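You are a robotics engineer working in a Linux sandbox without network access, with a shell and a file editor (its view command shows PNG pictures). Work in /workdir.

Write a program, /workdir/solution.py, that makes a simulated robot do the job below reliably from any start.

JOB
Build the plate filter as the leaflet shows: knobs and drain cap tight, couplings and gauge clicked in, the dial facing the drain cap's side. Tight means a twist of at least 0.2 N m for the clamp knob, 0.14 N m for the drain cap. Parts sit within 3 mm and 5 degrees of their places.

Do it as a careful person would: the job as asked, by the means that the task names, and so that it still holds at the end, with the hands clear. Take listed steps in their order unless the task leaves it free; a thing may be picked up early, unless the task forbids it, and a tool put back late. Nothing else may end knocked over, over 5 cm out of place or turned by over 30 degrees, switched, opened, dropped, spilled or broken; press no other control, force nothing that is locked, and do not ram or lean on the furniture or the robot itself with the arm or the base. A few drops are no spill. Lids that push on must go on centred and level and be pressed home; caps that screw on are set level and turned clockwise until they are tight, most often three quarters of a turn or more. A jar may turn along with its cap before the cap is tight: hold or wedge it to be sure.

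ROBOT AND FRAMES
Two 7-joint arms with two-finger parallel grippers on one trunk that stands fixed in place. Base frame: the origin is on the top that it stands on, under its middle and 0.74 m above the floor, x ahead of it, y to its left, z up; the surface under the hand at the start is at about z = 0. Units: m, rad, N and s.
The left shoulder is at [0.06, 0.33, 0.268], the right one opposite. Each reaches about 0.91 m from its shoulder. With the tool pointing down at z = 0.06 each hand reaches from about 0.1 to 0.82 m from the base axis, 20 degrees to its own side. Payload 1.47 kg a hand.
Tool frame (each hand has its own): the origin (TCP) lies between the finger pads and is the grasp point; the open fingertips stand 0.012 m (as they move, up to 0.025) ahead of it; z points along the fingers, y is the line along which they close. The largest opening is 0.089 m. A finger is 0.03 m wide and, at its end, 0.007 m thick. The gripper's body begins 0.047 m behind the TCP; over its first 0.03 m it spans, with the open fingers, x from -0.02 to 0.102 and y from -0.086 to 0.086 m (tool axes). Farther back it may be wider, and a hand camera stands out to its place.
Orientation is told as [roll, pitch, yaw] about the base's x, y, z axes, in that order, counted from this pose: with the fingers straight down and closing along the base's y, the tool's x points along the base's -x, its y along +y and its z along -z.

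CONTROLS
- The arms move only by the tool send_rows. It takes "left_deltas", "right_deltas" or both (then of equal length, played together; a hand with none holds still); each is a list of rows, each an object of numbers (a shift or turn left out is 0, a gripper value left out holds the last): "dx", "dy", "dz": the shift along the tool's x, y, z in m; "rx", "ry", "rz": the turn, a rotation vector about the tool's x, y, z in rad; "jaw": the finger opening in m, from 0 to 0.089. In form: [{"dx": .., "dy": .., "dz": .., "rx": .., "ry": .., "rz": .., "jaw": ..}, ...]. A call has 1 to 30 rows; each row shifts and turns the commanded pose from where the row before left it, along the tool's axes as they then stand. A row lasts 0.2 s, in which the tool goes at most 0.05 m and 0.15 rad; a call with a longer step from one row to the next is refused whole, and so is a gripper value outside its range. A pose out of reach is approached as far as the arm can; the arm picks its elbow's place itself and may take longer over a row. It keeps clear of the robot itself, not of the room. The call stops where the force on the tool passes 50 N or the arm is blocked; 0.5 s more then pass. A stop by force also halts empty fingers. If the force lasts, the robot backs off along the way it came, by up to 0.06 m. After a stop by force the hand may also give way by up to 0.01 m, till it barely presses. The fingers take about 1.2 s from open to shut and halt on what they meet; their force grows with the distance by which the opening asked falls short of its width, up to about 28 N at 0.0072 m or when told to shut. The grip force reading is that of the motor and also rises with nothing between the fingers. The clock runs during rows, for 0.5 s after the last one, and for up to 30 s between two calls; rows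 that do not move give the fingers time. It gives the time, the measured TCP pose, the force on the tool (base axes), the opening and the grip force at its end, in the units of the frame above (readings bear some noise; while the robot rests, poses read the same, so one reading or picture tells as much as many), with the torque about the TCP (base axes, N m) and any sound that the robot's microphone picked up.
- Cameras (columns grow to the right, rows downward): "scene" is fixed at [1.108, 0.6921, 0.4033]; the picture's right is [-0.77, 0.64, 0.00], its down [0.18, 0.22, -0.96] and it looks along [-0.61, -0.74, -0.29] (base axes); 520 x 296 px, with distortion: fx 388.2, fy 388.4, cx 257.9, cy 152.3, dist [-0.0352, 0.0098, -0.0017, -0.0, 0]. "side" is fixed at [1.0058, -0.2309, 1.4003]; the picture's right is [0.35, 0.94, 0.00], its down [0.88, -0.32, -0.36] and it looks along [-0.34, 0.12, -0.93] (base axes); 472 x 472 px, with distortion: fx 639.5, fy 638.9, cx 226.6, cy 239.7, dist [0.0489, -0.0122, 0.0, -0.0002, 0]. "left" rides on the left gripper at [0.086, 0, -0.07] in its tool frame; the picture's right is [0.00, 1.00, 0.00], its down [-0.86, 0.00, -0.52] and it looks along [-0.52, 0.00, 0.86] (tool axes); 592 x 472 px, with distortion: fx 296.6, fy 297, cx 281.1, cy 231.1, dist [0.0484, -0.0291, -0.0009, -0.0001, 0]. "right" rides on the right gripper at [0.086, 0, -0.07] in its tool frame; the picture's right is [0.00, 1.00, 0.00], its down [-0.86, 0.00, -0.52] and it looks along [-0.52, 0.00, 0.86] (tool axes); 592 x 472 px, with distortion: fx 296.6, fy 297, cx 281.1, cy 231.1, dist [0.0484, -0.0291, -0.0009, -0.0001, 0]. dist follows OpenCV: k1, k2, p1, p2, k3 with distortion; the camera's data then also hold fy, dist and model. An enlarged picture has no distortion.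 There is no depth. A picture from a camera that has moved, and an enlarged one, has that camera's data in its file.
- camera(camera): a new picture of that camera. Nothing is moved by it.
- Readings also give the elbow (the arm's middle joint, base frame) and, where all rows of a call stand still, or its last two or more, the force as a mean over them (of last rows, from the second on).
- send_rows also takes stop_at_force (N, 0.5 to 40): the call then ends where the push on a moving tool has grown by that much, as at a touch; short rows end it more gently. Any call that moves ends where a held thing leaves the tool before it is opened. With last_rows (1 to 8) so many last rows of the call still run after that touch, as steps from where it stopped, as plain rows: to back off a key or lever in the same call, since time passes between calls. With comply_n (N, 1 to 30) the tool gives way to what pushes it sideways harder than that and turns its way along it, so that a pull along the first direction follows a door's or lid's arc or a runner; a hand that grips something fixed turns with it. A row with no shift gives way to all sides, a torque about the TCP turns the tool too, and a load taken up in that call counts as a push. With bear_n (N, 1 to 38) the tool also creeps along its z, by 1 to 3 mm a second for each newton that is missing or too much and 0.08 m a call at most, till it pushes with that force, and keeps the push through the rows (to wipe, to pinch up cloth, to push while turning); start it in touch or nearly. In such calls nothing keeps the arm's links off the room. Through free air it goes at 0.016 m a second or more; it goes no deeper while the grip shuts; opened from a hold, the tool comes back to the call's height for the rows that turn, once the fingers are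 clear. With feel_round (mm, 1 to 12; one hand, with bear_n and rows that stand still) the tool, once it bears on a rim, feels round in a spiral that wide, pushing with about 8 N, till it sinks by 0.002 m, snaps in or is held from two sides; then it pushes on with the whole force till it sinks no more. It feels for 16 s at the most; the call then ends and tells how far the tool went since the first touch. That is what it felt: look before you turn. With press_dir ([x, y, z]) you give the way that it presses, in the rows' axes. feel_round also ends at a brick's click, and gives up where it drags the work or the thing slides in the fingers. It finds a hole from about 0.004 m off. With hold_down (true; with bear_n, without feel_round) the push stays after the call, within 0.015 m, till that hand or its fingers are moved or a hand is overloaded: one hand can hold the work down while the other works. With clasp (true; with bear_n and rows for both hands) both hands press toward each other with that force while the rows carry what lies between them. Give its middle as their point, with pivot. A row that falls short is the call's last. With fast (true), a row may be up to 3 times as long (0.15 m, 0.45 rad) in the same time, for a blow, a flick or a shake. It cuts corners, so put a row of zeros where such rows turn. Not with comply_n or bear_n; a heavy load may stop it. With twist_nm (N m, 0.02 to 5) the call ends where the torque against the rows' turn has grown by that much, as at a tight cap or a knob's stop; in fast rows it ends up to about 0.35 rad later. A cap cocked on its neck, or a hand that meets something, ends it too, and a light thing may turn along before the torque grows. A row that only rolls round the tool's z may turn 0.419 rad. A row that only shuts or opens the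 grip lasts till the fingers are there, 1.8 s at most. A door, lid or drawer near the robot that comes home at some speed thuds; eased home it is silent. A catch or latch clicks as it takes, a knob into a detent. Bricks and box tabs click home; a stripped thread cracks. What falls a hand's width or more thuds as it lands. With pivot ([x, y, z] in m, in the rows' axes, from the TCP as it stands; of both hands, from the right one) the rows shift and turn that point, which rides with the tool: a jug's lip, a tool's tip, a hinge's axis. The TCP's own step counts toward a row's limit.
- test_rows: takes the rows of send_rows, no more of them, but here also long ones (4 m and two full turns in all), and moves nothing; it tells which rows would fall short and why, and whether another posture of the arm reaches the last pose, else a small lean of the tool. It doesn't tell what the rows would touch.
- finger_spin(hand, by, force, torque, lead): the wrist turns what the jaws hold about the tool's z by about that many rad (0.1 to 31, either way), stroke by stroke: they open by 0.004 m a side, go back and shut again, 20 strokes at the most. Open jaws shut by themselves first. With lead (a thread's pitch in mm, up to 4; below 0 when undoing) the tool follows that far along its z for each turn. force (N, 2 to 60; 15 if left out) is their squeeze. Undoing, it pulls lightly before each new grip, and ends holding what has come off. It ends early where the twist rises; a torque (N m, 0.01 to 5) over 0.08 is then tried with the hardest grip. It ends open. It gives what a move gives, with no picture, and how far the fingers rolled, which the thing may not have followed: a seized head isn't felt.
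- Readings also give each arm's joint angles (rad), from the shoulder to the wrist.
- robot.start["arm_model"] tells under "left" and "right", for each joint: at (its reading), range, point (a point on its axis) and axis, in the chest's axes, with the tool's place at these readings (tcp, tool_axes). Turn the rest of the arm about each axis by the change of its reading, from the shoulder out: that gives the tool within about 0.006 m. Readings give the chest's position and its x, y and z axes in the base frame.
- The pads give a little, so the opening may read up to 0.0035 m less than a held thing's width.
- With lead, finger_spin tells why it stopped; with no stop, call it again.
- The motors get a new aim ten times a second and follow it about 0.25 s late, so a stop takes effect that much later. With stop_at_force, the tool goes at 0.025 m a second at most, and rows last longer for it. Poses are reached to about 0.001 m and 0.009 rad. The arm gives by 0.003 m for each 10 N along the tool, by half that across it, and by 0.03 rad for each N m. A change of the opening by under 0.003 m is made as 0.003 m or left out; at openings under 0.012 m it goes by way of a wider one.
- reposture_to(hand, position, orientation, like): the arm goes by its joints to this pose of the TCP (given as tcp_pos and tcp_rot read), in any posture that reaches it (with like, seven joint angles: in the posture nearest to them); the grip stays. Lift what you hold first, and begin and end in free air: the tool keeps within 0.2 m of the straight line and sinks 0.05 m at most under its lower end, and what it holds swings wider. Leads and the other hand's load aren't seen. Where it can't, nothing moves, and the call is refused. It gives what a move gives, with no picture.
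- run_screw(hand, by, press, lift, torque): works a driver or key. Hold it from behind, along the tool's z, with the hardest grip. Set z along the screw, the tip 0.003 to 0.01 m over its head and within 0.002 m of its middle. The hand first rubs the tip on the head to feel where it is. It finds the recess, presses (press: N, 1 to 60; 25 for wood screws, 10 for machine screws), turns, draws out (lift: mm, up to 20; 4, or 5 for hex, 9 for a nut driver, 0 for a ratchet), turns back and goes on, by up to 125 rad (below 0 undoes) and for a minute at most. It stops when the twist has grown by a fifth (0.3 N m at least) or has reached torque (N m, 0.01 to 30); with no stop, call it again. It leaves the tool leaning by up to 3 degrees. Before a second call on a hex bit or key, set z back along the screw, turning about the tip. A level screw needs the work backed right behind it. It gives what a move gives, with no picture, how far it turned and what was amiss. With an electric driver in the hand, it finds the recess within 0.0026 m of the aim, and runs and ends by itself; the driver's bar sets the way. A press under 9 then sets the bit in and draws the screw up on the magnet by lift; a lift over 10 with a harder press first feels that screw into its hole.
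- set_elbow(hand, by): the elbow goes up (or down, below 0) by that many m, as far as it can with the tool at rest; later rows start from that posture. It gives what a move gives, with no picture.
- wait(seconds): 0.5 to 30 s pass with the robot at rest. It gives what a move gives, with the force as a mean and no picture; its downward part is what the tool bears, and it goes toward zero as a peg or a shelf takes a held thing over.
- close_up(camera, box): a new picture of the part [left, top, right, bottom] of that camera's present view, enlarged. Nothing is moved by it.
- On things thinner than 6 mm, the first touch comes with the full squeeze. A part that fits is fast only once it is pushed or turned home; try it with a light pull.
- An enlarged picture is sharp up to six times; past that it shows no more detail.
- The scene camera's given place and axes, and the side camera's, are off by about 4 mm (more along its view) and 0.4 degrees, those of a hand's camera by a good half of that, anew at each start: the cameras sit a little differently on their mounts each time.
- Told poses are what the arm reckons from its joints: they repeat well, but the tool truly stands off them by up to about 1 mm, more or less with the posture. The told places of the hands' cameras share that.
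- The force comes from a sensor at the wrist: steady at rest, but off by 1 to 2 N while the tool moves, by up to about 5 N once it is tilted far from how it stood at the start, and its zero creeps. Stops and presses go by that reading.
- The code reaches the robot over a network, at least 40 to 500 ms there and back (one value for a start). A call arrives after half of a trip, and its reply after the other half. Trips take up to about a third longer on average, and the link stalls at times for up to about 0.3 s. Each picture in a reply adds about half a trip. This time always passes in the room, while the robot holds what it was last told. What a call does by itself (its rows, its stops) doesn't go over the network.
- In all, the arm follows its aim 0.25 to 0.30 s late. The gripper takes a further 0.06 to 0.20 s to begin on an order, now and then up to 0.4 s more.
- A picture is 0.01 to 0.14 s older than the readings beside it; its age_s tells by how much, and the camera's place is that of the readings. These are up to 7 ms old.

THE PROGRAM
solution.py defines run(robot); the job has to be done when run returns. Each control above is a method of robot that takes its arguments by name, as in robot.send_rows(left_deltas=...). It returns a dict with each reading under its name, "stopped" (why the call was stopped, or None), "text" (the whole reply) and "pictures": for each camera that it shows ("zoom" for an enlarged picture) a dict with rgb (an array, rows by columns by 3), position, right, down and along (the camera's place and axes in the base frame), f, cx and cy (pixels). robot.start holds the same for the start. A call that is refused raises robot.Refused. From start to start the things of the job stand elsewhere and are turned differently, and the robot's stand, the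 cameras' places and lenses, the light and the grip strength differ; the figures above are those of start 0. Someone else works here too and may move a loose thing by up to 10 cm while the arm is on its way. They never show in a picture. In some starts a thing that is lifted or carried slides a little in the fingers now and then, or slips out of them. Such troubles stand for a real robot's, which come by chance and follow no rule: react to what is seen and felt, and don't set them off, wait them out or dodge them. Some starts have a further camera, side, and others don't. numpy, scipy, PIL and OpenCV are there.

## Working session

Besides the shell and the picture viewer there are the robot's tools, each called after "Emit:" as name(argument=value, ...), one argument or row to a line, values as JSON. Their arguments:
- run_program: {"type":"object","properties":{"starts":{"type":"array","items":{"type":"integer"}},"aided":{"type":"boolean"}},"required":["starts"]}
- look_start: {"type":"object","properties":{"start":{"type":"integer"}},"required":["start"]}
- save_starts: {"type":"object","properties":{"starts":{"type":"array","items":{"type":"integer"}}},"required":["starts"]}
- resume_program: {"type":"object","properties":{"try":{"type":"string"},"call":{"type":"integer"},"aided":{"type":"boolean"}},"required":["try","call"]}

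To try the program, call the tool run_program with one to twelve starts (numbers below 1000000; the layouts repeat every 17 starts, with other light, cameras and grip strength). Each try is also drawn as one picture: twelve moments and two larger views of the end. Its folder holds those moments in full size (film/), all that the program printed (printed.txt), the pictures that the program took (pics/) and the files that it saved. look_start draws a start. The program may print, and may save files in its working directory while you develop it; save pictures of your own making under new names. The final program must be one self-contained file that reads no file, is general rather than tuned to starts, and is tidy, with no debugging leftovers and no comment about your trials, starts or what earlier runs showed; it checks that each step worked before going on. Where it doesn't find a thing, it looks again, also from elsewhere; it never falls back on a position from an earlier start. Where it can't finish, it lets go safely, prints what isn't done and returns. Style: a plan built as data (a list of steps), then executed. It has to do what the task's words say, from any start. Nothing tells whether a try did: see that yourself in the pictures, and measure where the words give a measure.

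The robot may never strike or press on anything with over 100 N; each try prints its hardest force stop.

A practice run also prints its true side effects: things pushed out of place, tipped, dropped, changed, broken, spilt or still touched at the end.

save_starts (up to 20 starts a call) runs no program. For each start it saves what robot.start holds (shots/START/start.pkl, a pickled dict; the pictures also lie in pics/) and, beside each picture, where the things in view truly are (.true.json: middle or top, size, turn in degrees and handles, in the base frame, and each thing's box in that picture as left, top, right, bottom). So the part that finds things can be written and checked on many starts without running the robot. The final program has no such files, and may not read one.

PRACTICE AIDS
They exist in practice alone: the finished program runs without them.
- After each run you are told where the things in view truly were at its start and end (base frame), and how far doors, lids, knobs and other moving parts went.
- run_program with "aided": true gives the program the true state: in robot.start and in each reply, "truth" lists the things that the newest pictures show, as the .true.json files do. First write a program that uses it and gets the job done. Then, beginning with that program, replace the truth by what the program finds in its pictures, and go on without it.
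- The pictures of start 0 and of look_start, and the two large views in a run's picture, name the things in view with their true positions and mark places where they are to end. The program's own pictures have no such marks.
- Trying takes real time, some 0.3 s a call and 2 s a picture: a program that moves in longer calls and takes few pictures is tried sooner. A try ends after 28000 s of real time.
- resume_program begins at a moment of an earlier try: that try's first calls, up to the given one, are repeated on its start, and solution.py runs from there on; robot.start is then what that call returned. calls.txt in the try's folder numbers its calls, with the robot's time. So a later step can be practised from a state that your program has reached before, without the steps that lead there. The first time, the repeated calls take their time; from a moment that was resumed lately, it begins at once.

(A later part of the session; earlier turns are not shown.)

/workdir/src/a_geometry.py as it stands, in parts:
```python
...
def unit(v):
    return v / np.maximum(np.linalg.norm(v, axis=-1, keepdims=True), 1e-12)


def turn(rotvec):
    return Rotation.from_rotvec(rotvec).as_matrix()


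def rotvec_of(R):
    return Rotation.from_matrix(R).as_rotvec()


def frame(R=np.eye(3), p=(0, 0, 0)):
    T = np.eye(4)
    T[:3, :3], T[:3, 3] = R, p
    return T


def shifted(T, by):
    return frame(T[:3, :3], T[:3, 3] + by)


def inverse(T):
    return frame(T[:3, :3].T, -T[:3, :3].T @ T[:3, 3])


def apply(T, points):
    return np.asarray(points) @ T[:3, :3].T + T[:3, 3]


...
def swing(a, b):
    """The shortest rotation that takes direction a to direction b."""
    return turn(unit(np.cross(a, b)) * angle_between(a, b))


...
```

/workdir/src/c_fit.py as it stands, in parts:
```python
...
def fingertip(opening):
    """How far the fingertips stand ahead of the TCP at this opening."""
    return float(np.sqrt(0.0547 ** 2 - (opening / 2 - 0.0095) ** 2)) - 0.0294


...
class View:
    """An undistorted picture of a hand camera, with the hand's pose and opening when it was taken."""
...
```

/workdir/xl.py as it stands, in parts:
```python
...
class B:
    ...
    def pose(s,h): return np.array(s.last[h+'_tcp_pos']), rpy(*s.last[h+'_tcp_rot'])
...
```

```bash
cd /workdir && cat xl.py dev.py t1.py tt.py mont.py
```

```text
import numpy as np, time
from scipy.spatial.transform import Rotation as Rot
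R0=np.diag([-1.,1,-1])
def rpy(r,p,y): return Rot.from_euler('xyz',[r,p,y]).as_matrix()@R0
class B:
    def __init__(s,robot): s.r=robot; s.last=robot.start
    def pose(s,h): return np.array(s.last[h+'_tcp_pos']), rpy(*s.last[h+'_tcp_rot'])
    def rows(s,h,p,R,jaw=None,step=0.045,rs=0.14):
        p0,Ra=s.pose(h); p=np.array(p,float)
        if R is None: R=Ra
        rv=Rot.from_matrix(Ra.T@R).as_rotvec()
        n=max(1,int(np.ceil(max(np.linalg.norm(p-p0)/step,np.linalg.norm(rv)/rs))))
        out=[]
        for i in range(n):
            Ri=Ra@Rot.from_rotvec(rv*i/n).as_matrix()
            d=Ri.T@(p-p0)/n
            row=dict(zip(('dx','dy','dz','rx','ry','rz'),map(float,(*d,*(rv/n)))))
            if jaw is not None: row['jaw']=jaw
            out.append(row)
        return out
    def send(s,h,rows,**k):
        for i in range(0,len(rows),30):
            s.last=s.r.send_rows(**{h+'_deltas':rows[i:i+30]},**k)
            if s.last['stopped']: print('stopped',s.last['stopped']); break
        return s.last
    def go(s,h,p,R=None,jaw=None,step=0.045,rs=0.14,**k):
        return s.send(h,s.rows(h,p,R,jaw,step,rs),**k)
    def jaw(s,h,w): return s.send(h,[{'jaw':w}])
    def show(s,h,tag=''):
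        l=s.last; print(tag,'t',l['clock'],l[h+'_tcp_pos'],l[h+'_tcp_rot'],'F',l[h+'_ft_force'],'T',l[h+'_ft_torque'],'w',l[h+'_width'],l[h+'_gripper_force'],'q',l[h+'_joint angles'],l['stopped'] or '', [x for x in l['text'].split('\n') if not x.startswith(('left','right','chest','clock'))])
    def pic(s,c): return s.r.camera(camera=c)['pictures'][c]
    def zoom(s,c,P,rad):
        pc=s.pic(c); d=np.array(P)-pc['position']; z=d@pc['along']
        u=pc['cx']+pc['f']*(d@pc['right'])/z; v=pc['cy']+pc['f']*(d@pc['down'])/z; r=pc['f']*rad/z
        H,W=pc['rgb'].shape[:2]
        return s.r.close_up(camera=c,box=[int(max(0,u-r*W/H)),int(max(0,v-r)),int(min(W,u+r*W/H)),int(min(H,v+r))])['pictures']['zoom']
import pickle
LOG=[]
def rec(b,h,tag,P,rad):
    z=b.zoom(h,P,rad); LOG.append((tag,h,z,{k:v for k,v in b.last.items() if k not in('pictures','truth')})); pickle.dump(LOG,open('log.pkl','wb')); return z
def look_pose(P,yaw,dist,tilt=0.0):
    R=rpy(0,tilt,yaw); cam=np.array([0.086,0,-0.07]); al=np.array([-0.5174,0,0.8557])
    # optical axis a bit above centre
    d=al*np.cos(0.2)+np.array([0.8557,0,0.5174])*np.sin(0.2)
    return np.array(P)-R@(cam+d*dist),R
import pickle,sys,time,glob,os
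for f in sorted(glob.glob('/workdir/src/*.py')): exec(compile(open(f).read(),f,'exec'))
from xl import rpy
from PIL import Image
from tt import truth
TN={'feed plate':'feed plate','drain plate':'drain plate','coarse pad':'coarse pad','fine pad':'fine pad','filter head':'head','clamp knob':'knob','drain cap':'drain cap','inlet coupling':'red coupling','outlet coupling':'blue coupling'}
def draw(v,things,scale=1):
    im=cv2.resize(v.rgb,None,fx=scale,fy=scale).copy()
    for shape,pose in things:
        m=EdgeMatch(shape,pose,v,0.001)
        if m.count:
            px,_=v.project(apply(pose,m.points)); vote=m.pull(pose,0.0003)[2]
            for p,w in zip(px,vote): cv2.circle(im,tuple(int(round(x)) for x in (p+0.5)*scale-0.5),1,(0,255,255) if w>0.4 else (255,0,255),-1)
    return im
def sheet(ims,out,cols=3,scale=1):
    h=max(i.shape[0] for i in ims);w=max(i.shape[1] for i in ims)
    W=Image.new('RGB',(w*cols,h*((len(ims)+cols-1)//cols)))
    for k,i in enumerate(ims): W.paste(Image.fromarray(i),((k%cols)*w,(k//cols)*h))
    W.resize((int(W.size[0]*scale),int(W.size[1]*scale)),Image.LANCZOS).save(out)
def compare(parts,T,verbose=True):
    used=set();bad=[];out=[]
    for t in T:
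        c=[p for p in parts if p.kind.name==TN[t['name']]]
        cen=lambda p: apply(p.pose,(p.kind.shape.skin.min(0)+p.kind.shape.skin.max(0))/2)
        p=min(c,key=lambda p:np.linalg.norm(cen(p)-t['centre']),default=None)
        if p is None or np.linalg.norm(cen(p)-t['centre'])>0.012: bad.append(('MISS',t['name'],t['centre'])); continue
        used.add(id(p)); tilt=np.degrees(np.arccos(np.clip(p.pose[2,2],-1,1)))
        e=np.linalg.norm(cen(p)-t['centre'])*1000
        out.append('%s %.2f e%.0f t%+.0f'%(p.kind.name[:6],p.score,e,tilt-t['tilt']))
    for p in parts:
        if id(p) not in used: bad.append(('extra',p.kind.name,p.middle.round(3).tolist(),round(p.score,2),round(np.degrees(np.arccos(np.clip(p.pose[2,2],-1,1))))))
    if verbose: print('  ','; '.join(out))
    print('  ',bad)
exec(open('dev.py').read())
L=pickle.load(open('runs/008_start21/log.pkl','rb'))[2:]
V=[View(z,np.eye(4),frame(rpy(*l[h+'_tcp_rot']),l[h+'_tcp_pos']),0.089) for t,h,z,l in L]
t=time.time();base,s=find_base(V);print(base[:3,3],s,time.time()-t)
for vs in(V[:6],V[6:]):
    g=mat_gains(vs,base);print(g)
    for v in vs: v.gains=g;v.labels=None
t=time.time();lf=find_leaflet(V,base);print(lf,time.time()-t)
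t=time.time();P=find_parts(V,KINDS.values(),base,lf);print(time.time()-t)
compare(P,truth(21))
col=dict(green=(0,120,0),orange=(255,128,0),brown=(130,80,30),yellow=(255,255,0),red=(255,0,0),blue=(0,0,255),white=(255,255,255),steel=(170,170,170),grey=(90,90,90),black=(0,0,0))
C=np.array([col[n] for n in COLOUR_NAMES],np.uint8)
sheet([C[v.labels] for v in V[:10]],'v/a.png',5,0.5)
import json,glob,pickle
def truth(i):
    T={}
    for f in sorted(glob.glob(f'shots/{i}/pics/*.true.json')):
        for t in json.load(open(f))['things']:
            T[(t['name'],tuple(t['centre']))]=t
    return [T[k] for k in sorted(T)]
if __name__=='__main__':
  for i in range(17):
    d=pickle.load(open(f'shots/{i}/start.pkl','rb'))
    print('---',i,d['left_tcp_pos'],d['right_tcp_pos'],d['chest position'])
    seen=set()
    for t in truth(i):
        if 'pad' in t['name'] or 'plate' in t['name']:
            if t['name']!='feed plate' or t['name'] in seen: continue
            seen.add(t['name'])
        ex={k:v for k,v in t.items() if k not in('name','centre','size','yaw','tilt','foot_top_z','box')}
        print(' ',t['name'],t['centre'],t['yaw'],t['tilt'],t['foot_top_z'],t['size'] if i==0 or 'gauge' in t['name'] else '',ex or '')
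import sys,glob
from PIL import Image
def mont(files,out,cols=3,scale=1.0):
    ims=[Image.open(f).convert('RGB') for f in files]
    w=int(max(i.size[0] for i in ims)*scale);h=int(max(i.size[1] for i in ims)*scale)
    W=Image.new('RGB',(w*cols,h*((len(ims)+cols-1)//cols)))
    for k,i in enumerate(ims):
        if scale!=1: i=i.resize((int(i.size[0]*scale),int(i.size[1]*scale)),Image.LANCZOS)
        W.paste(i,((k%cols)*w,(k//cols)*h))
    W.save(out)
if __name__=='__main__':
    mont(sys.argv[4:],sys.argv[1],int(sys.argv[2]),float(sys.argv[3]))
```

View /workdir/start0/pics/000_side.png

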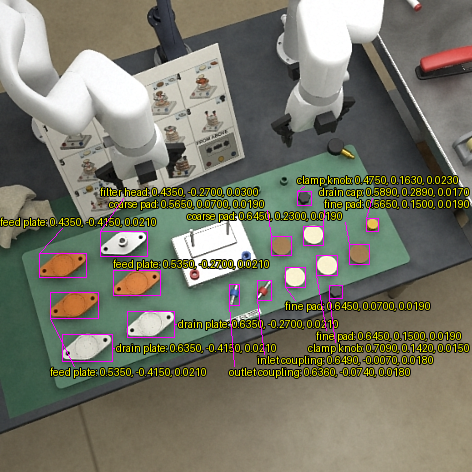

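View /workdir/start0/pics/000_scene.png

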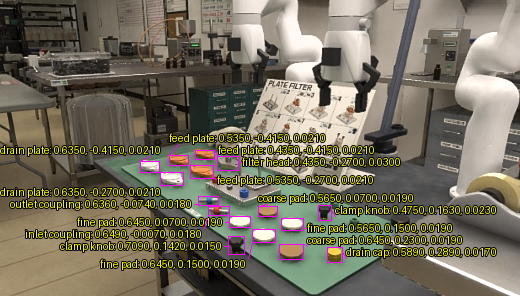

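```bash
cd /workdir && python3 tt.py | head -150; cat solution.py; python3 -c "
import pickle
d=pickle.load(open('shots/0/start.pkl','rb'))
print(d.keys()); print(d['arm_model']); print(d['text'])
print(d['pictures']['left'].keys())
"
```

```text
--- 0 [0.4335, 0.1618, 0.2698] [0.4252, -0.1824, 0.2884] [-0.0, -0.0002, 0.2678]
  clamp knob [0.475, 0.163, 0.023] 49.0 0 [0.008, 0.038] [0.028, 0.028, 0.03] 
  clamp knob [0.709, 0.142, 0.015] 55.0 0 [0.0, 0.03] [0.028, 0.028, 0.03] 
  drain cap [0.589, 0.289, 0.017] 161.0 0 [0.008, 0.025] [0.026, 0.026, 0.017] 
  feed plate [0.435, -0.415, 0.021] 90.0 0 [0.015, 0.026] [0.108, 0.056, 0.011] 
  filter head [0.435, -0.27, 0.03] 90.0 0 [0.015, 0.045] [0.108, 0.056, 0.03] 
  inlet coupling [0.649, -0.007, 0.018] 124.0 90 [0.008, 0.028] [0.02, 0.02, 0.049] 
  outlet coupling [0.636, -0.074, 0.018] -36.0 90 [0.008, 0.028] [0.02, 0.02, 0.049] 
--- 1 [0.4046, 0.2246, 0.2626] [0.3792, -0.0969, 0.3134] [0.0, 0.0001, 0.2679]
  clamp knob [0.435, 0.165, 0.02] -38.0 75 [0.0, 0.04]  
  clamp knob [0.627, 0.028, 0.023] 26.0 0 [0.008, 0.038]  
  drain cap [0.573, 0.304, 0.017] -39.0 0 [0.008, 0.025]  
  feed plate [0.435, -0.365, 0.021] 90.0 0 [0.015, 0.026]  
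  filter head [0.428, -0.234, 0.029] 151.0 11 [0.004, 0.053]  
  inlet coupling [0.412, -0.063, 0.018] -119.0 90 [0.006, 0.03]  
  outlet coupling [0.381, 0.172, 0.018] -171.0 90 [0.008, 0.029]  
--- 2 [0.3531, 0.1677, 0.3305] [0.3697, -0.1286, 0.3606] [0.0002, -0.0, 0.268]
  clamp knob [0.325, -0.002, 0.023] 15.0 0 [0.008, 0.038]  
  clamp knob [0.593, 0.114, 0.023] 156.0 0 [0.008, 0.038]  
  drain cap [0.479, 0.336, 0.017] -80.0 0 [0.008, 0.025]  
  feed plate [0.385, -0.315, 0.021] 90.0 0 [0.015, 0.026]  
  filter head [0.339, -0.195, 0.026] -90.0 9 [0.007, 0.045]  
  inlet coupling [0.379, 0.124, 0.018] 97.0 90 [0.008, 0.028]  
  outlet coupling [0.405, 0.264, 0.018] 94.0 90 [0.008, 0.028]  
--- 3 [0.4345, 0.2578, 0.3352] [0.3725, -0.1209, 0.3354] [0.0, -0.0, 0.2681]
  clamp knob [0.385, 0.09, 0.023] 133.0 0 [0.008, 0.038]  
  clamp knob [0.459, 0.157, 0.023] -118.0 0 [0.008, 0.038]  
  drain cap [0.514, 0.386, 0.017] -110.0 0 [0.008, 0.025]  
  feed plate [0.435, -0.315, 0.021] 90.0 0 [0.015, 0.026]  
  filter head [0.425, -0.187, 0.03] -77.0 0 [0.015, 0.045]  
  inlet coupling [0.613, 0.061, 0.018] -110.0 90 [0.006, 0.03]  
  outlet coupling [0.719, 0.226, 0.01] 52.0 86 [-0.005, 0.026]  
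--- 4 [0.3544, 0.1664, 0.3353] [0.3718, -0.1239, 0.3057] [-0.0001, 0.0003, 0.2679]
  clamp knob [0.305, 0.166, 0.015] 35.0 0 [0.0, 0.03]  
  clamp knob [0.629, -0.091, 0.023] -22.0 0 [0.008, 0.038]  
  drain cap [0.527, 0.203, 0.017] 108.0 0 [0.008, 0.025]  
  feed plate [0.435, -0.415, 0.021] 90.0 0 [0.015, 0.026]  
  filter head [0.435, -0.27, 0.03] 90.0 0 [0.015, 0.045]  
  inlet coupling [0.629, -0.037, 0.018] -125.0 90 [0.008, 0.028]  
  outlet coupling [0.388, 0.061, 0.018] -47.0 90 [0.008, 0.028]  
--- 5 [0.3503, 0.1747, 0.3516] [0.4168, -0.2013, 0.2598] [0.0001, 0.0001, 0.2679]
  clamp knob [0.382, -0.012, 0.023] 55.0 0 [0.008, 0.038]  
  clamp knob [0.697, 0.059, 0.023] 170.0 0 [0.008, 0.038]  
  drain cap [0.568, 0.276, 0.017] 69.0 0 [0.008, 0.025]  
  feed plate [0.435, -0.415, 0.021] 90.0 0 [0.015, 0.026]  
  filter head [0.435, -0.27, 0.03] 90.0 0 [0.015, 0.045]  
  inlet coupling [0.621, -0.018, 0.018] 6.0 90 [0.008, 0.028]  
  outlet coupling [0.505, 0.097, 0.018] -169.0 90 [0.008, 0.028]  
--- 6 [0.3691, 0.1306, 0.3079] [0.4233, -0.1875, 0.2658] [-0.0001, 0.0001, 0.268]
  clamp knob [0.432, 0.042, 0.023] -122.0 0 [0.008, 0.038]  
  clamp knob [0.697, 0.045, 0.023] -99.0 0 [0.008, 0.038]  
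  drain cap [0.47, 0.209, 0.017] 86.0 0 [0.008, 0.025]  
  feed plate [0.435, -0.415, 0.021] 90.0 0 [0.015, 0.026]  
  filter head [0.422, -0.286, 0.03] -111.0 0 [0.015, 0.045]  
  inlet coupling [0.696, 0.162, 0.018] -133.0 90 [0.006, 0.03]  
  outlet coupling [0.476, 0.119, 0.018] -132.0 90 [0.005, 0.031]  
--- 7 [0.4246, 0.1844, 0.2905] [0.417, -0.2009, 0.3087] [0.0, -0.0, 0.2679]
  clamp knob [0.422, -0.037, 0.023] -14.0 0 [0.008, 0.038]  
  clamp knob [0.623, -0.116, 0.023] -2.0 0 [0.008, 0.038]  
  drain cap [0.709, 0.187, 0.013] -62.0 26 [-0.002, 0.029]  
  feed plate [0.435, -0.415, 0.021] 90.0 0 [0.015, 0.026]  
  filter head [0.396, -0.232, 0.027] 92.0 9 [0.005, 0.049]  
  inlet coupling [0.441, 0.068, 0.018] 78.0 90 [0.008, 0.028]  
  outlet coupling [0.646, 0.018, 0.018] 172.0 90 [0.008, 0.028]  
--- 8 [0.4032, 0.2269, 0.3359] [0.4398, -0.1455, 0.2533] [0.0, -0.0001, 0.2679]
  clamp knob [0.406, 0.068, 0.023] -5.0 0 [0.008, 0.038]  
  clamp knob [0.663, 0.1, 0.023] 118.0 0 [0.008, 0.038]  
  drain cap [0.622, 0.389, 0.017] -67.0 0 [0.008, 0.025]  
  feed plate [0.435, -0.315, 0.021] 90.0 0 [0.015, 0.026]  
  filter head [0.419, -0.188, 0.029] -160.0 14 [0.004, 0.055]  
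  inlet coupling [0.465, 0.187, 0.018] 35.0 90 [0.008, 0.028]  
  outlet coupling [0.438, 0.242, 0.018] 66.0 90 [0.008, 0.028]  
--- 9 [0.427, 0.1787, 0.2935] [0.4082, -0.2177, 0.2921] [0.0001, 0.0, 0.2681]
  clamp knob [0.379, 0.078, 0.023] -34.0 0 [0.008, 0.038]  
  clamp knob [0.665, -0.069, 0.023] 79.0 0 [0.008, 0.038]  
  drain cap [0.569, 0.282, 0.017] 124.0 0 [0.008, 0.025]  
  feed plate [0.435, -0.415, 0.021] 90.0 0 [0.015, 0.026]  
  filter head [0.412, -0.262, 0.03] -47.0 10 [0.005, 0.054]  
  inlet coupling [0.634, 0.01, 0.018] 143.0 90 [0.006, 0.03]  
  outlet coupling [0.708, 0.003, 0.011] 42.0 80 [-0.004, 0.027]  
--- 10 [0.3707, 0.1258, 0.3508] [0.4196, -0.1953, 0.3136] [-0.0001, -0.0001, 0.2679]
  clamp knob [0.315, 0.164, 0.015] 3.0 0 [0.0, 0.03]  
  clamp knob [0.435, 0.071, 0.023] -67.0 0 [0.008, 0.038]  
  drain cap [0.549, 0.211, 0.017] -91.0 0 [0.008, 0.025]  
  feed plate [0.435, -0.415, 0.021] 90.0 0 [0.015, 0.026]  
  filter head [0.435, -0.239, 0.03] -63.0 8 [0.006, 0.053]  
  inlet coupling [0.635, -0.062, 0.018] -100.0 90 [0.008, 0.028]  
  outlet coupling [0.394, -0.061, 0.018] 82.0 90 [0.008, 0.028]  
--- 11 [0.437, 0.1522, 0.2787] [0.4069, -0.22, 0.2954] [-0.0, 0.0, 0.2679]
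  clamp knob [0.432, -0.117, 0.023] 4.0 0 [0.008, 0.038]  
  clamp knob [0.665, -0.028, 0.023] 7.0 0 [0.008, 0.038]  
  drain cap [0.531, 0.206, 0.017] 126.0 0 [0.008, 0.025]  
  feed plate [0.435, -0.415, 0.021] 90.0 0 [0.015, 0.026]  
  filter head [0.398, -0.214, 0.027] 93.0 8 [0.006, 0.048]  
  inlet coupling [0.644, -0.087, 0.018] -16.0 90 [0.008, 0.028]  
  outlet coupling [0.381, 0.045, 0.018] -155.0 90 [0.008, 0.028]  
--- 12 [0.4052, 0.2763, 0.3344] [0.4627, -0.0171, 0.3495] [0.0001, 0.0, 0.2679]
  clamp knob [0.378, 0.107, 0.023] -170.0 0 [0.008, 0.038]  
  clamp knob [0.681, 0.191, 0.023] 163.0 0 [0.008, 0.038]  
  drain cap [0.519, 0.416, 0.017] 12.0 0 [0.008, 0.025]  
  feed plate [0.435, -0.215, 0.021] 90.0 0 [0.015, 0.026]  
  filter head [0.398, -0.02, 0.027] -76.0 9 [0.005, 0.049]  
  inlet coupling [0.434, 0.248, 0.018] -87.0 90 [0.008, 0.028]  
  outlet coupling [0.636, 0.157, 0.018] -71.0 90 [0.008, 0.028]  
--- 13 [0.4308, 0.1672, 0.2844] [0.4324, -0.1649, 0.2927] [0.0002, -0.0002, 0.2681]
  clamp knob [0.488, 0.079, 0.023] 48.0 0 [0.008, 0.038]  
  clamp knob [0.681, -0.083, 0.023] 128.0 0 [0.008, 0.038]  
  drain cap [0.531, 0.205, 0.017] 162.0 0 [0.008, 0.025]  
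  feed plate [0.435, -0.415, 0.021] 90.0 0 [0.015, 0.026]  
  filter head [0.43, -0.308, 0.028] 8.0 12 [0.007, 0.05]  
  inlet coupling [0.391, -0.094, 0.018] 59.0 90 [0.008, 0.028]  
  outlet coupling [0.625, -0.013, 0.018] 15.0 90 [0.008, 0.028]  
--- 14 [0.4178, 0.198, 0.3166] [0.4302, -0.1686, 0.2781] [-0.0001, -0.0001, 0.268]
  clamp knob [0.428, -0.039, 0.023] 82.0 0 [0.008, 0.038]  
  clamp knob [0.485, 0.14, 0.023] 90.0 0 [0.008, 0.038]  
  drain cap [0.515, 0.211, 0.017] -78.0 0 [0.008, 0.025]  
  feed plate [0.435, -0.415, 0.021] 90.0 0 [0.015, 0.026]  
  filter head [0.41, -0.278, 0.028] 174.0 10 [0.005, 0.05]  
  inlet coupling [0.725, 0.151, 0.01] 2.0 90 [-0.004, 0.024]  
  outlet coupling [0.422, 0.014, 0.018] -43.0 90 [0.006, 0.03]  
--- 15 [0.388, 0.2526, 0.3105] [0.3635, -0.1469, 0.3211] [-0.0001, -0.0001, 0.2681]
  clamp knob [0.453, 0.236, 0.023] -123.0 0 [0.008, 0.038]  
  clamp knob [0.653, 0.021, 0.023] 65.0 0 [0.008, 0.038]  
  drain cap [0.497, 0.294, 0.017] -63.0 0 [0.008, 0.025]  
  feed plate [0.435, -0.315, 0.021] 90.0 0 [0.015, 0.026]  
  filter head [0.435, -0.17, 0.03] 90.0 0 [0.015, 0.045]  
  inlet coupling [0.378, 0.188, 0.018] -80.0 90 [0.008, 0.028]  
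  outlet coupling [0.394, 0.11, 0.018] -3.0 90 [0.008, 0.028]  
--- 16 [0.4138, 0.2066, 0.2707] [0.3807, -0.091, 0.3218] [0.0, -0.0002, 0.2679]
  clamp knob [0.373, 0.123, 0.023] 160.0 0 [0.008, 0.038]  
  clamp knob [0.46, 0.145, 0.023] 43.0 0 [0.008, 0.038]  
  drain cap [0.552, 0.374, 0.017] 44.0 0 [0.008, 0.025]  
  feed plate [0.435, -0.315, 0.021] 90.0 0 [0.015, 0.026]  
  filter head [0.392, -0.181, 0.027] -94.0 9 [0.007, 0.046]  
  inlet coupling [0.438, 0.232, 0.018] -53.0 90 [0.006, 0.03]  
  outlet coupling [0.406, -0.011, 0.018] 64.0 90 [0.006, 0.03]  
import sys,os; sys.path.insert(0,'/workdir')
from xl import *
def run(robot):
    b=B(robot)
    b.go('left',[0.45,0.45,0.3],rpy(0,0,1.0)); b.go('right',[0.45,-0.45,0.3],rpy(0,0,-1.0))
    for c in('scene','side'):
        LOG.append(('leaf',c,b.zoom(c,[0.2,-0.07,0.12],0.22),None))
    # survey-like pictures
    for h,s,ys in(('right',-1,(-0.38,-0.15,0.05)),('left',1,(0.38,0.15))):
        for y in ys:
            R=Rot.from_euler('z',s*1.57).as_matrix()@rpy(0,0.35,0); cam=np.array([0.52,y,0.36]); p=cam-R@[0.086,0,-0.07]
            b.go(h,p,R); b.show(h)
            for box in([0,0,340,272],[252,0,592,272]):
                LOG.append(('survey',h,robot.close_up(camera=h,box=box)['pictures']['zoom'],{k:v for k,v in b.last.items() if k not in('pictures','truth')}))
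        b.go(h,[0.45,s*0.45,0.3],rpy(0,0,s*1.0))
    pickle.dump(LOG,open('log.pkl','wb'))
    for rows in([{'dx':0.05,'dz':0.1}],[{'rz':3.0},{'dx':0.7}],[{'rz':-5.9}],[{'dy':-0.9},{'dz':0.1}]):
        t=time.time(); r=robot.test_rows(left_deltas=rows); print({k:v for k,v in r.items() if k!='truth'},time.time()-t)
    # is the base fixed?
    b.go('right',[0.54,-0.19,0.12],rpy(0,0,-1.57),jaw=0.01); b.go('right',[0.54,-0.19,0.04]); 
    b.send('right',[{'dx':0.002}]*15,stop_at_force=15); b.show('right'); b.go('right',[0.54,-0.2,0.05]);b.go('right',[0.54,-0.2,0.1])
    for P in([0.545,-0.11,0.07],[0.517,-0.08,0.075]):
        b.go('right',[P[0],P[1],0.1],rpy(0,0,-1.57)); b.go('right',P); b.send('right',[{'dz':0.002}]*15,stop_at_force=3); b.show('right'); b.go('right',[P[0],P[1],0.1])
dict_keys(['stopped', 'text', 'clock', 'left_tcp_pos', 'left_tcp_rot', 'left_ft_force', 'left_ft_torque', 'left_width', 'left_gripper_force', 'left_joint angles', 'left_elbow', 'right_tcp_pos', 'right_tcp_rot', 'right_ft_force', 'right_ft_torque', 'right_width', 'right_gripper_force', 'right_joint angles', 'right_elbow', 'chest position', 'chest axes', 'pictures', 'arm_model'])
{'left': {'at': [0.68766, -0.23248, -0.2412, 2.15758, -0.05864, 1.21056, -2.66896], 'range': [[-3.05433, 3.05433], [-2.02458, 2.05949], [-3.05433, 3.05433], [-0.05236, 3.15905], [-3.05433, 3.05433], [-1.65806, 3.10669], [-3.05433, 3.05433]], 'point': [[0.06, 0.33, 0.0], [0.06, 0.33, 0.0], [0.0078, 0.3728, 0.2852], [0.0541, 0.3511, 0.2969], [0.3657, 0.1965, 0.2486], [0.3657, 0.1965, 0.2486], [0.4334, 0.1619, 0.1516]], 'axis': [[0.0, 0.0, -1.0], [0.6347, 0.7728, 0.0], [0.1781, -0.1462, -0.9731], [0.4367, 0.8979, -0.055], [-0.8329, 0.4267, 0.3524], [0.4559, 0.89, -0.0001], [0.0, 0.0001, 1.0]], 'slides': [False, False, False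, False, False, False, False], 'tcp': [0.4334, 0.1619, 0.0018], 'tool_axes': [[-1.0, 0.0007, 0.0], [0.0007, 1.0, -0.0001], [0.0, -0.0001, -1.0]]}, 'right': {'at': [1.42454, -0.47735, -0.86184, 2.14484, -0.36634, 1.33745, -2.43124], 'range': [[-3.05433, 3.05433], [-2.02458, 2.05949], [-3.05433, 3.05433], [-0.05236, 3.15905], [-3.05433, 3.05433], [-1.65806, 3.10669], [-3.05433, 3.05433]], 'point': [[0.06, -0.33, 0.0], [0.06, -0.33, 0.0], [0.0404, -0.4632, 0.2603], [0.0842, -0.439, 0.276], [0.3677, -0.2319, 0.2672], [0.3677, -0.2319, 0.2672], [0.4253, -0.1823, 0.1702]], 'axis': [[0.0, 0.0, 1.0], [-0.9893, 0.1458, 0.0], [-0.067, -0.4546, 0.8882], [-0.5458, 0.7619, 0.3488], [0.7377, 0.6343, -0.2311], [-0.6519, 0.7583, 0.0002], [0.0, 0.0003, -1.0]], 'slides': [False, False, False, False, False, False, False], 'tcp': [0.4253, -0.1823, 0.0204], 'tool_axes': [[-1.0, 0.0002, 0.0], [0.0002, 1.0, 0.0003], [0.0, 0.0003, -1.0]]}}
clock: 0.0
left_tcp_pos: [0.4335, 0.1618, 0.2698]
left_tcp_rot: [0.0, 0.0, -0.002]
left_ft_force: [0.0, 0.0, 0.0]
left_ft_torque: [0.0, 0.0, 0.0]
left_width: 0.0888
left_gripper_force: 0.0
left_joint angles: [0.688, -0.232, -0.241, 2.157, -0.059, 1.211, -2.669]
left_elbow: [0.054, 0.351, 0.565]
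right_tcp_pos: [0.4252, -0.1824, 0.2884]
right_tcp_rot: [0.0, 0.0, 0.0]
right_ft_force: [0.0, 0.0, 0.0]
right_ft_torque: [0.0, 0.0, 0.0]
right_width: 0.0888
right_gripper_force: 0.1
right_joint angles: [1.424, -0.478, -0.862, 2.145, -0.367, 1.337, -2.431]
right_elbow: [0.0839, -0.4391, 0.544]
chest position: [-0.0, -0.0002, 0.2678]
chest axes: [[1.0, -0.0004, 0.0], [0.0004, 1.0, 0.0], [0.0, 0.0, 1.0]]
dict_keys(['position', 'right', 'down', 'along', 'f', 'cx', 'cy', 'fy', 'dist', 'model', 'age_s', 'rgb'])
```

```bash
cd /workdir && cat > src/e_arm.py <<'EOF'


# ---------------------------------------------------------------- an arm with its hand and camera

DOWN = np.diag([-1.0, 1.0, -1.0])
OPEN = 0.089
CAMERA = np.array([0.086, 0.0, -0.07])
SIGHT = unit(np.array([-0.34, 0.0, 0.94]))      # a line of sight that passes between and above the fingers
ROW_NAMES = ("dx", "dy", "dz", "rx", "ry", "rz")


class Trouble(Exception):
    """Something did not go as planned."""


def tool_axes(yaw, lean=(0, 0, 0)):
    """The tool pointing down with its camera toward a heading, then leant by a rotation vector."""
    return turn(lean) @ turn(Z * (yaw + np.pi)) @ DOWN


def yaw_and_lean(R):
    upright = swing(R[:, 2], -Z)
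    x = upright @ R[:, 0]
    return np.arctan2(x[1], x[0]), -rotvec_of(upright)


def row_between(a, b):
    step = inverse(a) @ b
    return dict(zip(ROW_NAMES, map(float, (*step[:3, 3], *rotvec_of(step[:3, :3])))))


class Arm:
    def __init__(self, robot, side):
        self.robot, self.side = robot, side
        self.sign = 1 if side == "left" else -1
        self.shoulder = np.array(robot.start["chest position"]) + robot.start["arm_model"][side]["point"][0]
        self.mount_error, self.gains, self.lens = np.eye(4), 1.0, robot.start["pictures"][side]
        self.read(robot.start)
        self.aim = self.pose

    def read(self, reply):
        def reading(name):
            return np.array(reply[f"{self.side}_{name}"], float)
        self.pose = frame(Rotation.from_euler("xyz", reading("tcp_rot")).as_matrix() @ DOWN, reading("tcp_pos"))
        self.force, self.torque, self.opening = reading("ft_force"), reading("ft_torque"), float(reading("width"))
        self.reply = reply

    def order(self, control, **arguments):
        """A call that ends wherever the robot's own senses make it end."""
        self.read(getattr(self.robot, control)(**arguments))
        self.aim = self.pose
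        return self.reply

    def send(self, rows, **options):
        return self.order("send_rows", **{f"{self.side}_deltas": rows}, **options)

    def wrist_state(self, pose):
        """Roughly how far the arm is stretched at a pose, and how far its last joint is rolled."""
        way = apply(pose, (0, 0, -0.247)) - self.shoulder
        stretch = np.linalg.norm(way)
        bend = np.sqrt(max(0.37 ** 2 - stretch ** 2 / 4, 0.004))
        forearm = way / 2 - bend * unit(np.cross(way, np.cross(Z + 0.2 * self.sign * Y, way)))
        x, y, _ = forearm @ pose[:3, :3]
        return stretch, np.arctan2(y, x)

    def between(self, a, b, shift, angle):
        """Poses from a to b in steps of at most this size; the hand turns the way round that its wrist allows."""
        (yaw_a, lean_a), (yaw_b, lean_b) = yaw_and_lean(a[:3, :3]), yaw_and_lean(b[:3, :3])
        spin, way = yaw_b - yaw_a, b[:3, 3] - a[:3, 3]
        near = np.linalg.norm(way) < 0.15 and np.linalg.norm(rotvec_of(a[:3, :3].T @ b[:3, :3])) < 0.6
        rolled = 0.0 if near else self.wrist_state(b)[1] - self.wrist_state(a)[1]
        spin += 2 * np.pi * np.round((rolled - spin) / (2 * np.pi))
        count = int(np.ceil(max(np.linalg.norm(way) / shift, (abs(spin) + np.linalg.norm(lean_b - lean_a)) / angle, 1e-3)))
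        return [frame(tool_axes(yaw_a + t * spin, lean_a + t * (lean_b - lean_a)), a[:3, 3] + t * way)
                for t in np.arange(1, count + 1) / count]

    def path(self, stops, shift, angle):
        poses = [self.aim]
        for stop in stops:
            poses += self.between(poses[-1], stop, shift, angle)
        return poses

    def can_follow(self, stops):
        """Whether the robot says that it reaches all along these stops."""
        for angle in (0.4, 0.6, 0.9, 1.4):
            poses = self.path(stops, 1.0, angle)
            if len(poses) <= 31:
                break
        rows = [row_between(a, b) for a, b in itertools.pairwise(poses)]
        try:
            return "fall short" not in self.robot.test_rows(**{f"{self.side}_deltas": rows})["text"]
        except self.robot.Refused:
            return False

    def move(self, *stops, jaw=None, shift=0.045, angle=0.14, **options):
        """Go through these poses. Gives False if a force ended the move early."""
        poses = self.path(stops, shift, angle)
        for first in range(0, len(poses) - 1, 30):
            leg = poses[first:first + 31]
            rows = [row_between(a, b) | ({} if jaw is None else {"jaw": float(jaw)}) for a, b in itertools.pairwise(leg)]
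            if self.send(rows, **options)["stopped"]:
                return False
            miss = inverse(leg[-1]) @ self.pose
            if np.linalg.norm(miss[:3, 3]) < 0.9 * MM and np.linalg.norm(rotvec_of(miss[:3, :3])) < 0.015:
                self.aim = leg[-1]
        return True

    def set_jaw(self, opening):
        aim = self.aim
        self.send([{"jaw": float(np.clip(opening, 0, OPEN))}])
        self.aim = aim

    def picture(self, box):
        zoom = self.robot.close_up(camera=self.side, box=[int(v) for v in box])["pictures"]["zoom"]
        return View(zoom, self.mount_error, self.pose, self.opening, self.gains)

    def look(self, point, radius):
        """An enlarged picture of a ball round a point."""
        lens, size = self.lens, np.array(self.lens["rgb"].shape[1::-1])
        x, y, z = apply(inverse(self.pose), point) - CAMERA
        depth = max(0.856 * z - 0.517 * x, 0.02)
        middle = lens["f"] * np.array([y, -0.856 * x - 0.517 * z]) / depth + (lens["cx"], lens["cy"])
        half = np.clip(lens["f"] * radius / depth, size[1] / 12, size[1] / 2) * size / size[1]
        middle = np.clip(middle, half, size - half)
        return self.picture([*(middle - half), *(middle + half)])


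def looking_at(point, R, distance):
    """The tool's pose that has a point in the clear part of its camera's view."""
    return frame(R, point - R @ (CAMERA + SIGHT * distance))
EOF
cat > ex.py <<'EOF'
# experiment helper: loads all src and adds tracing
import sys,glob,time,pickle,os
sys.path.insert(0,'/workdir')
for _f in sorted(glob.glob('/workdir/src/*.py')): exec(compile(open(_f).read(),_f,'exec'))
np.set_printoptions(precision=4,suppress=True,linewidth=200)
def show(a,tag=''):
    l=a.reply; h=a.side
    yaw,lean=yaw_and_lean(a.pose[:3,:3])
    ex=[x for x in l['text'].split('\n') if x and not x.startswith(('left_','right_','chest','clock'))]
    print(f"{tag} t{l['clock']} p{a.pose[:3,3]*1000} yaw{yaw:.3f} lean{lean[:2].round(3)} F{a.force} T{a.torque} w{a.opening*1000:.1f} g{l[h+'_gripper_force']}",ex or '')
def tool_at(tip,yaw,width,lean=(0,0,0)):
    R=tool_axes(yaw,lean); return frame(R,np.array(tip)-R[:,2]*fingertip(width))
def up(T,h): return shifted(T,Z*h)
def truth_of(robot,cam='side'):
    return robot.camera(camera=cam).get('truth',[])
def near(T,p): 
    t=min(T,key=lambda t:np.linalg.norm(np.array(t['centre'])-p)); return {k:v for k,v in t.items() if k not in('box','size')}
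EOF
cat > solution.py <<'EOF'
exec(open('/workdir/ex.py').read())
def run(robot):
    L,R=Arm(robot,'left'),Arm(robot,'right')
    B=np.array([0.5,-0.08,0.008])
    park={L:frame(tool_axes(-1.57),(0.4,0.35,0.3)),R:frame(tool_axes(1.57),(0.4,-0.45,0.3))}
    L.move(park[L])
    plates=[(0.535,-0.27),(0.635,-0.27),(0.535,-0.415),(0.635,-0.415),(0.435,-0.415),(0.435,-0.27)]
    pads=[(0.565,0.07),(0.645,0.23),(0.645,0.07),(0.565,0.15),(0.645,0.15)]
    for k in range(2):
        a=R; g=tool_at((*plates[k],0.016),1.57,0.056)
        a.move(up(g,0.15),jaw=0.07); a.move(up(g,0.03)); a.move(g,shift=0.01,stop_at_force=5); show(a,'at')
        a.set_jaw(0.045); show(a,'shut')
        a.move(up(g,0.02),shift=0.01); a.move(up(g,0.15)); show(a,'lift'); a.look(a.pose[:3,3]-Z*0.02,0.06)
        t=tool_at(B+Z*(0.125+0.006),1.57,0.056)
        a.move(up(t,0.03),t); show(a,'over'); a.look(B+Z*0.125,0.06)
        t=tool_at(B+Z*(0.029+0.014*k-0.003),1.57,0.056)
        a.move(t,shift=0.005,stop_at_force=4); show(a,'down'); a.look(B+Z*0.03,0.06)
        a.set_jaw(0.07); show(a,'open'); a.move(up(a.pose,0.15)); a.move(park[a])
        print(near(truth_of(robot),B+Z*(0.035+0.014*k)))
        a=L; g=tool_at((*pads[k],0.0175),-1.57,0.046)
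        a.move(up(g,0.15),jaw=0.058); a.move(up(g,0.03)); a.move(g,shift=0.01,stop_at_force=5); show(a,'at')
        a.set_jaw(0.042); show(a,'shut')
        a.move(up(g,0.02),shift=0.01); a.move(up(g,0.15)); show(a,'lift'); a.look(a.pose[:3,3]-Z*0.02,0.04)
        t=tool_at(B+Z*(0.125+0.006),-1.57,0.046)
        a.move(up(t,0.03),t); show(a,'over')
        t=tool_at(B+Z*(0.029+0.014*k+0.008-0.003),-1.57,0.046)
        a.move(t,shift=0.005,stop_at_force=3); show(a,'down'); a.look(B+Z*0.04,0.04)
        a.set_jaw(0.056); show(a,'open'); a.move(up(a.pose,0.15)); a.look(B+Z*0.04,0.04); a.move(park[a])
        print(near(truth_of(robot),B+Z*(0.04+0.014*k)))
EOF
```

```text
(no output)
```

Emit:
run_program(
  starts=[0],
  aided=true,
)

```text
start 0: the program ran to its end; ended at 87 s after 61 calls; force stops 0; side effects: none; picture: runs/009_start0/film.png
truly, at the start (base frame, m): feed plate middle [0.535, -0.27, 0.021], turned 90.0 degrees; coarse pad middle [0.645, 0.23, 0.019], turned 90.0 degrees; drain plate middle [0.635, -0.415, 0.021], turned 90.0 degrees; coarse pad middle [0.565, 0.07, 0.019], turned 90.0 degrees; feed plate middle [0.435, -0.415, 0.021], turned 90.0 degrees; fine pad middle [0.645, 0.07, 0.019], turned 90.0 degrees; drain plate middle [0.635, -0.27, 0.021], turned 90.0 degrees; fine pad middle [0.565, 0.15, 0.019], turned 90.0 degrees; feed plate middle [0.535, -0.415, 0.021], turned 90.0 degrees; fine pad middle [0.645, 0.15, 0.019], turned 90.0 degrees; filter head middle [0.435, -0.27, 0.03], turned 90.0 degrees; clamp knob middle [0.709, 0.142, 0.015], turned 55.0 degrees; clamp knob middle [0.475, 0.163, 0.023], turned 49.0 degrees; inlet coupling middle [0.649, -0.007, 0.018], turned 124.0 degrees; outlet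 coupling middle [0.636, -0.074, 0.018], turned -36.0 degrees; drain cap middle [0.589, 0.289, 0.017], turned 161.0 degrees
truly, at the end (base frame, m): feed plate middle [0.501, -0.08, 0.044], turned 90.0 degrees; coarse pad middle [0.5, -0.08, 0.063], turned 90.0 degrees; drain plate middle [0.635, -0.415, 0.021], turned 90.0 degrees; coarse pad middle [0.501, -0.08, 0.049], turned 79.0 degrees; feed plate middle [0.435, -0.415, 0.021], turned 90.0 degrees; fine pad middle [0.645, 0.07, 0.019], turned 90.0 degrees; drain plate middle [0.5, -0.081, 0.057], turned 90.0 degrees; fine pad middle [0.565, 0.15, 0.019], turned 90.0 degrees; feed plate middle [0.535, -0.415, 0.021], turned 90.0 degrees; fine pad middle [0.645, 0.15, 0.019], turned 90.0 degrees; filter head middle [0.435, -0.27, 0.03], turned 90.0 degrees; clamp knob middle [0.709, 0.142, 0.015], turned 55.0 degrees; clamp knob middle [0.475, 0.163, 0.023], turned 49.0 degrees; inlet coupling middle [0.646, -0.009, 0.018], turned -146.0 degrees; outlet coupling middle [0.634, -0.077, 0.018], turned -125.0 degrees; drain cap middle [0.589, 0.289, 0.017], turned 161.0 degrees
 634.7 -269.9   38.5] yaw1.573 lean[-0.     0.002] F[-0.5  0.1  0.4] T[ 0.   -0.04 -0.01] w55.9 g27.3 ["right joints allow a turn about the tool's z of: [4.363, -2.269]"]
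lift t53.3 p[ 634.5 -270.2  187.5] yaw1.573 lean[-0.     0.004] F[-0.1 -0.1 -0.5] T[ 0.02 -0.01  0.  ] w55.9 g27.2 ["right joints allow a turn about the tool's z of: [4.363, -2.094]"]
over t55.4 p[500.2 -79.3 160.4] yaw1.577 lean[-0.002  0.002] F[-0.4  0.4  0. ] T[-0.05 -0.05  0.01] w55.9 g28.0 ["right joints allow a turn about the tool's z of: [3.84, -2.793]"]
down t60.0 p[500.2 -80.3  75.4] yaw1.566 lean[-0. -0.] F[-0.2 -0.2  1.6] T[-0.01  0.01  0.  ] w55.9 g27.7 ["right joints allow a turn about the tool's z of: [3.84, -2.793]", "stopped in row 19 (right hand): the force on the tool changed by as much as was asked; the commanded pose now lies on the row's line, as far along as the tool got"]
open t61.3 p[500.2 -80.2  75.4] yaw1.566 lean[-0. -0.] F[-0.1  0.1  0.4] T[-0.01 -0.01  0.  ] w69.9 g0.1 ["right joints allow a turn about the tool's z of: [3.84, -2.793]"]
{'name': 'drain plate', 'centre': [0.5, -0.081, 0.057], 'yaw': 90.0, 'tilt': 0, 'foot_top_z': [0.052, 0.063]}
at t70.4 p[645.3 229.6  41. ] yaw-1.569 lean[ 0.004 -0.001] F[ 0.  -0.2 -0.2] T[0.02 0.   0.01] w56.4 g0.1 ["left joints allow a turn about the tool's z of: [2.094, -5.061]"]
shut t72.3 p[645.3 229.6  41.1] yaw-1.569 lean[ 0.004 -0.001] F[ 0.  -0.2  0. ] T[0.03 0.02 0.01] w45.9 g16.6 ["left joints allow a turn about the tool's z of: [2.094, -5.061]"]
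lift t74.7 p[645.2 230.4 191. ] yaw-1.569 lean[-0.     0.004] F[ 0.4 -0.2 -0.7] T[0.02 0.06 0.01] w45.9 g17.5 ["left joints allow a turn about the tool's z of: [1.745, -4.887]"]
over t77.4 p[499.2 -80.  163. ] yaw-1.571 lean[-0.     0.002] F[ 0.1 -0.3 -0.5] T[0.02 0.02 0.01] w45.9 g17.1 ["left joints allow a turn about the tool's z of: [2.443, -4.363]"]
down t81.5 p[499.6 -80.1  86.5] yaw-1.569 lean[-0.     0.002] F[-0.3  0.   0.4] T[ 0.03 -0.01  0.  ] w45.9 g16.5 ["left joints allow a turn about the tool's z of: [2.793, -4.363]", "stopped in row 17 (left hand): the force on the tool changed by as much as was asked; the commanded pose now lies on the row's line, as far along as the tool got"]
open t82.6 p[499.6 -80.   86.4] yaw-1.569 lean[-0.     0.002] F[-0.1 -0.1 -0.5] T[ 0.   -0.01  0.  ] w55.6 g0.1 ["left joints allow a turn about the tool's z of: [2.793, -4.363]"]
{'name': 'coarse pad', 'centre': [0.5, -0.08, 0.063], 'yaw': 90.0, 'tilt': 0, 'foot_top_z': [0.06, 0.066]}
```

```bash
cd /workdir && sed 's/\["[a-z]* joints allow[^]]*\]"//' runs/009_start0/printed.txt | cut -c1-170 | head -16; ls runs/009_start0/pics | head -40; python3 mont.py v/a.png 3 0.7 $(ls runs/009_start0/pics/*zoom*.png | head -6)
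```

```text
at t9.2 p[ 535.5 -270.    37.6] yaw1.573 lean[-0.     0.002] F[0.1 0.  0.1] T[0.01 0.01 0.  ] w69.9 g0.0 ]
shut t10.6 p[ 534.7 -269.6   37.6] yaw1.573 lean[-0.     0.002] F[-0.1  0.2  0.8] T[-0.03 -0.03  0.  ] w55.9 g27.6 ]
lift t12.8 p[ 534.6 -270.   187.4] yaw1.575 lean[-0.     0.002] F[-0.2  0.1 -0.2] T[-0.01 -0.02  0.  ] w55.9 g28.2 ]
over t14.7 p[500.  -79.4 160.4] yaw1.573 lean[-0.     0.004] F[-0.3 -0.8 -0.7] T[ 0.11 -0.05  0.  ] w55.9 g28.1 ]
down t16.0 p[500.1 -79.3 141.6] yaw1.575 lean[-0.     0.002] F[ 0.  -0.3  0. ] T[ 0.04  0.   -0.01] w44.8 g0.0 , 'stopped in row 4 (right hand): the held thing left the t
open t17.3 p[500.1 -79.6 141.6] yaw1.573 lean[-0.     0.002] F[ 0.  -0.1  0.1] T[0.02 0.   0.  ] w69.9 g0.0 ]
{'name': 'feed plate', 'centre': [0.5, -0.08, 0.044], 'yaw': 90.0, 'tilt': 0, 'foot_top_z': [0.038, 0.049]}
at t28.2 p[563.8  70.   40.4] yaw-1.569 lean[0.009 0.002] F[-0.4 -0.3  0. ] T[ 0.04 -0.06  0.01] w58.1 g0.1 ]
shut t29.6 p[563.9  70.2  40.7] yaw-1.569 lean[0.009 0.   ] F[-0.5 -0.3  0.2] T[ 0.04 -0.04  0.01] w45.9 g18.1 ]
lift t32.0 p[565.1  70.4 191.5] yaw-1.569 lean[-0.004 -0.   ] F[-0.6 -0.4  0. ] T[ 0.06 -0.08  0.  ] w45.1 g16.6 ]
over t33.9 p[499.6 -79.3 163.3] yaw-1.569 lean[-0.004 -0.   ] F[-0.5 -0.2 -0.2] T[ 0.01 -0.07  0.01] w45.1 g16.6 ]
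down t38.6 p[500.3 -79.8  72.7] yaw-1.569 lean[-0.004 -0.   ] F[-0.3 -0.3  0.8] T[0.09 0.01 0.  ] w45.1 g17.3 , "stopped in row 20 (left hand): the force on the tool chan
open t39.9 p[500.3 -79.8  72.6] yaw-1.569 lean[-0.004 -0.   ] F[-0.2 -0.4 -0.1] T[ 0.05 -0.02  0.01] w56.4 g0.1 ]
{'name': 'coarse pad', 'centre': [0.501, -0.08, 0.049], 'yaw': 79.0, 'tilt': 0, 'foot_top_z': [0.046, 0.052]}
at t49.6 p[ 634.7 -269.7   37.4] yaw1.573 lean[-0.     0.004] F[0.  0.  0.3] T[0. 0. 0.] w69.9 g0.1 ]
shut t51.1 p[ 634.7 -269.9   38.5] yaw1.573 lean[-0.     0.002] F[-0.5  0.1  0.4] T[ 0.   -0.04 -0.01] w55.9 g27.3 ]
000_left.json
000_left.png
000_right.json
000_right.png
000_scene.json
000_scene.png
000_side.json
000_side.png
010_zoom.json
010_zoom.png
012_zoom.json
012_zoom.png
014_zoom.json
014_zoom.png
019_side.json
019_side.png
028_zoom.json
028_zoom.png
032_zoom.json
032_zoom.png
035_zoom.json
035_zoom.png
038_side.json
038_side.png
046_zoom.json
046_zoom.png
049_zoom.json
049_zoom.png
051_zoom.json
051_zoom.png
056_side.json
056_side.png
065_zoom.json
065_zoom.png
069_zoom.json
069_zoom.png
073_zoom.json
073_zoom.png
075_side.json
075_side.png
```

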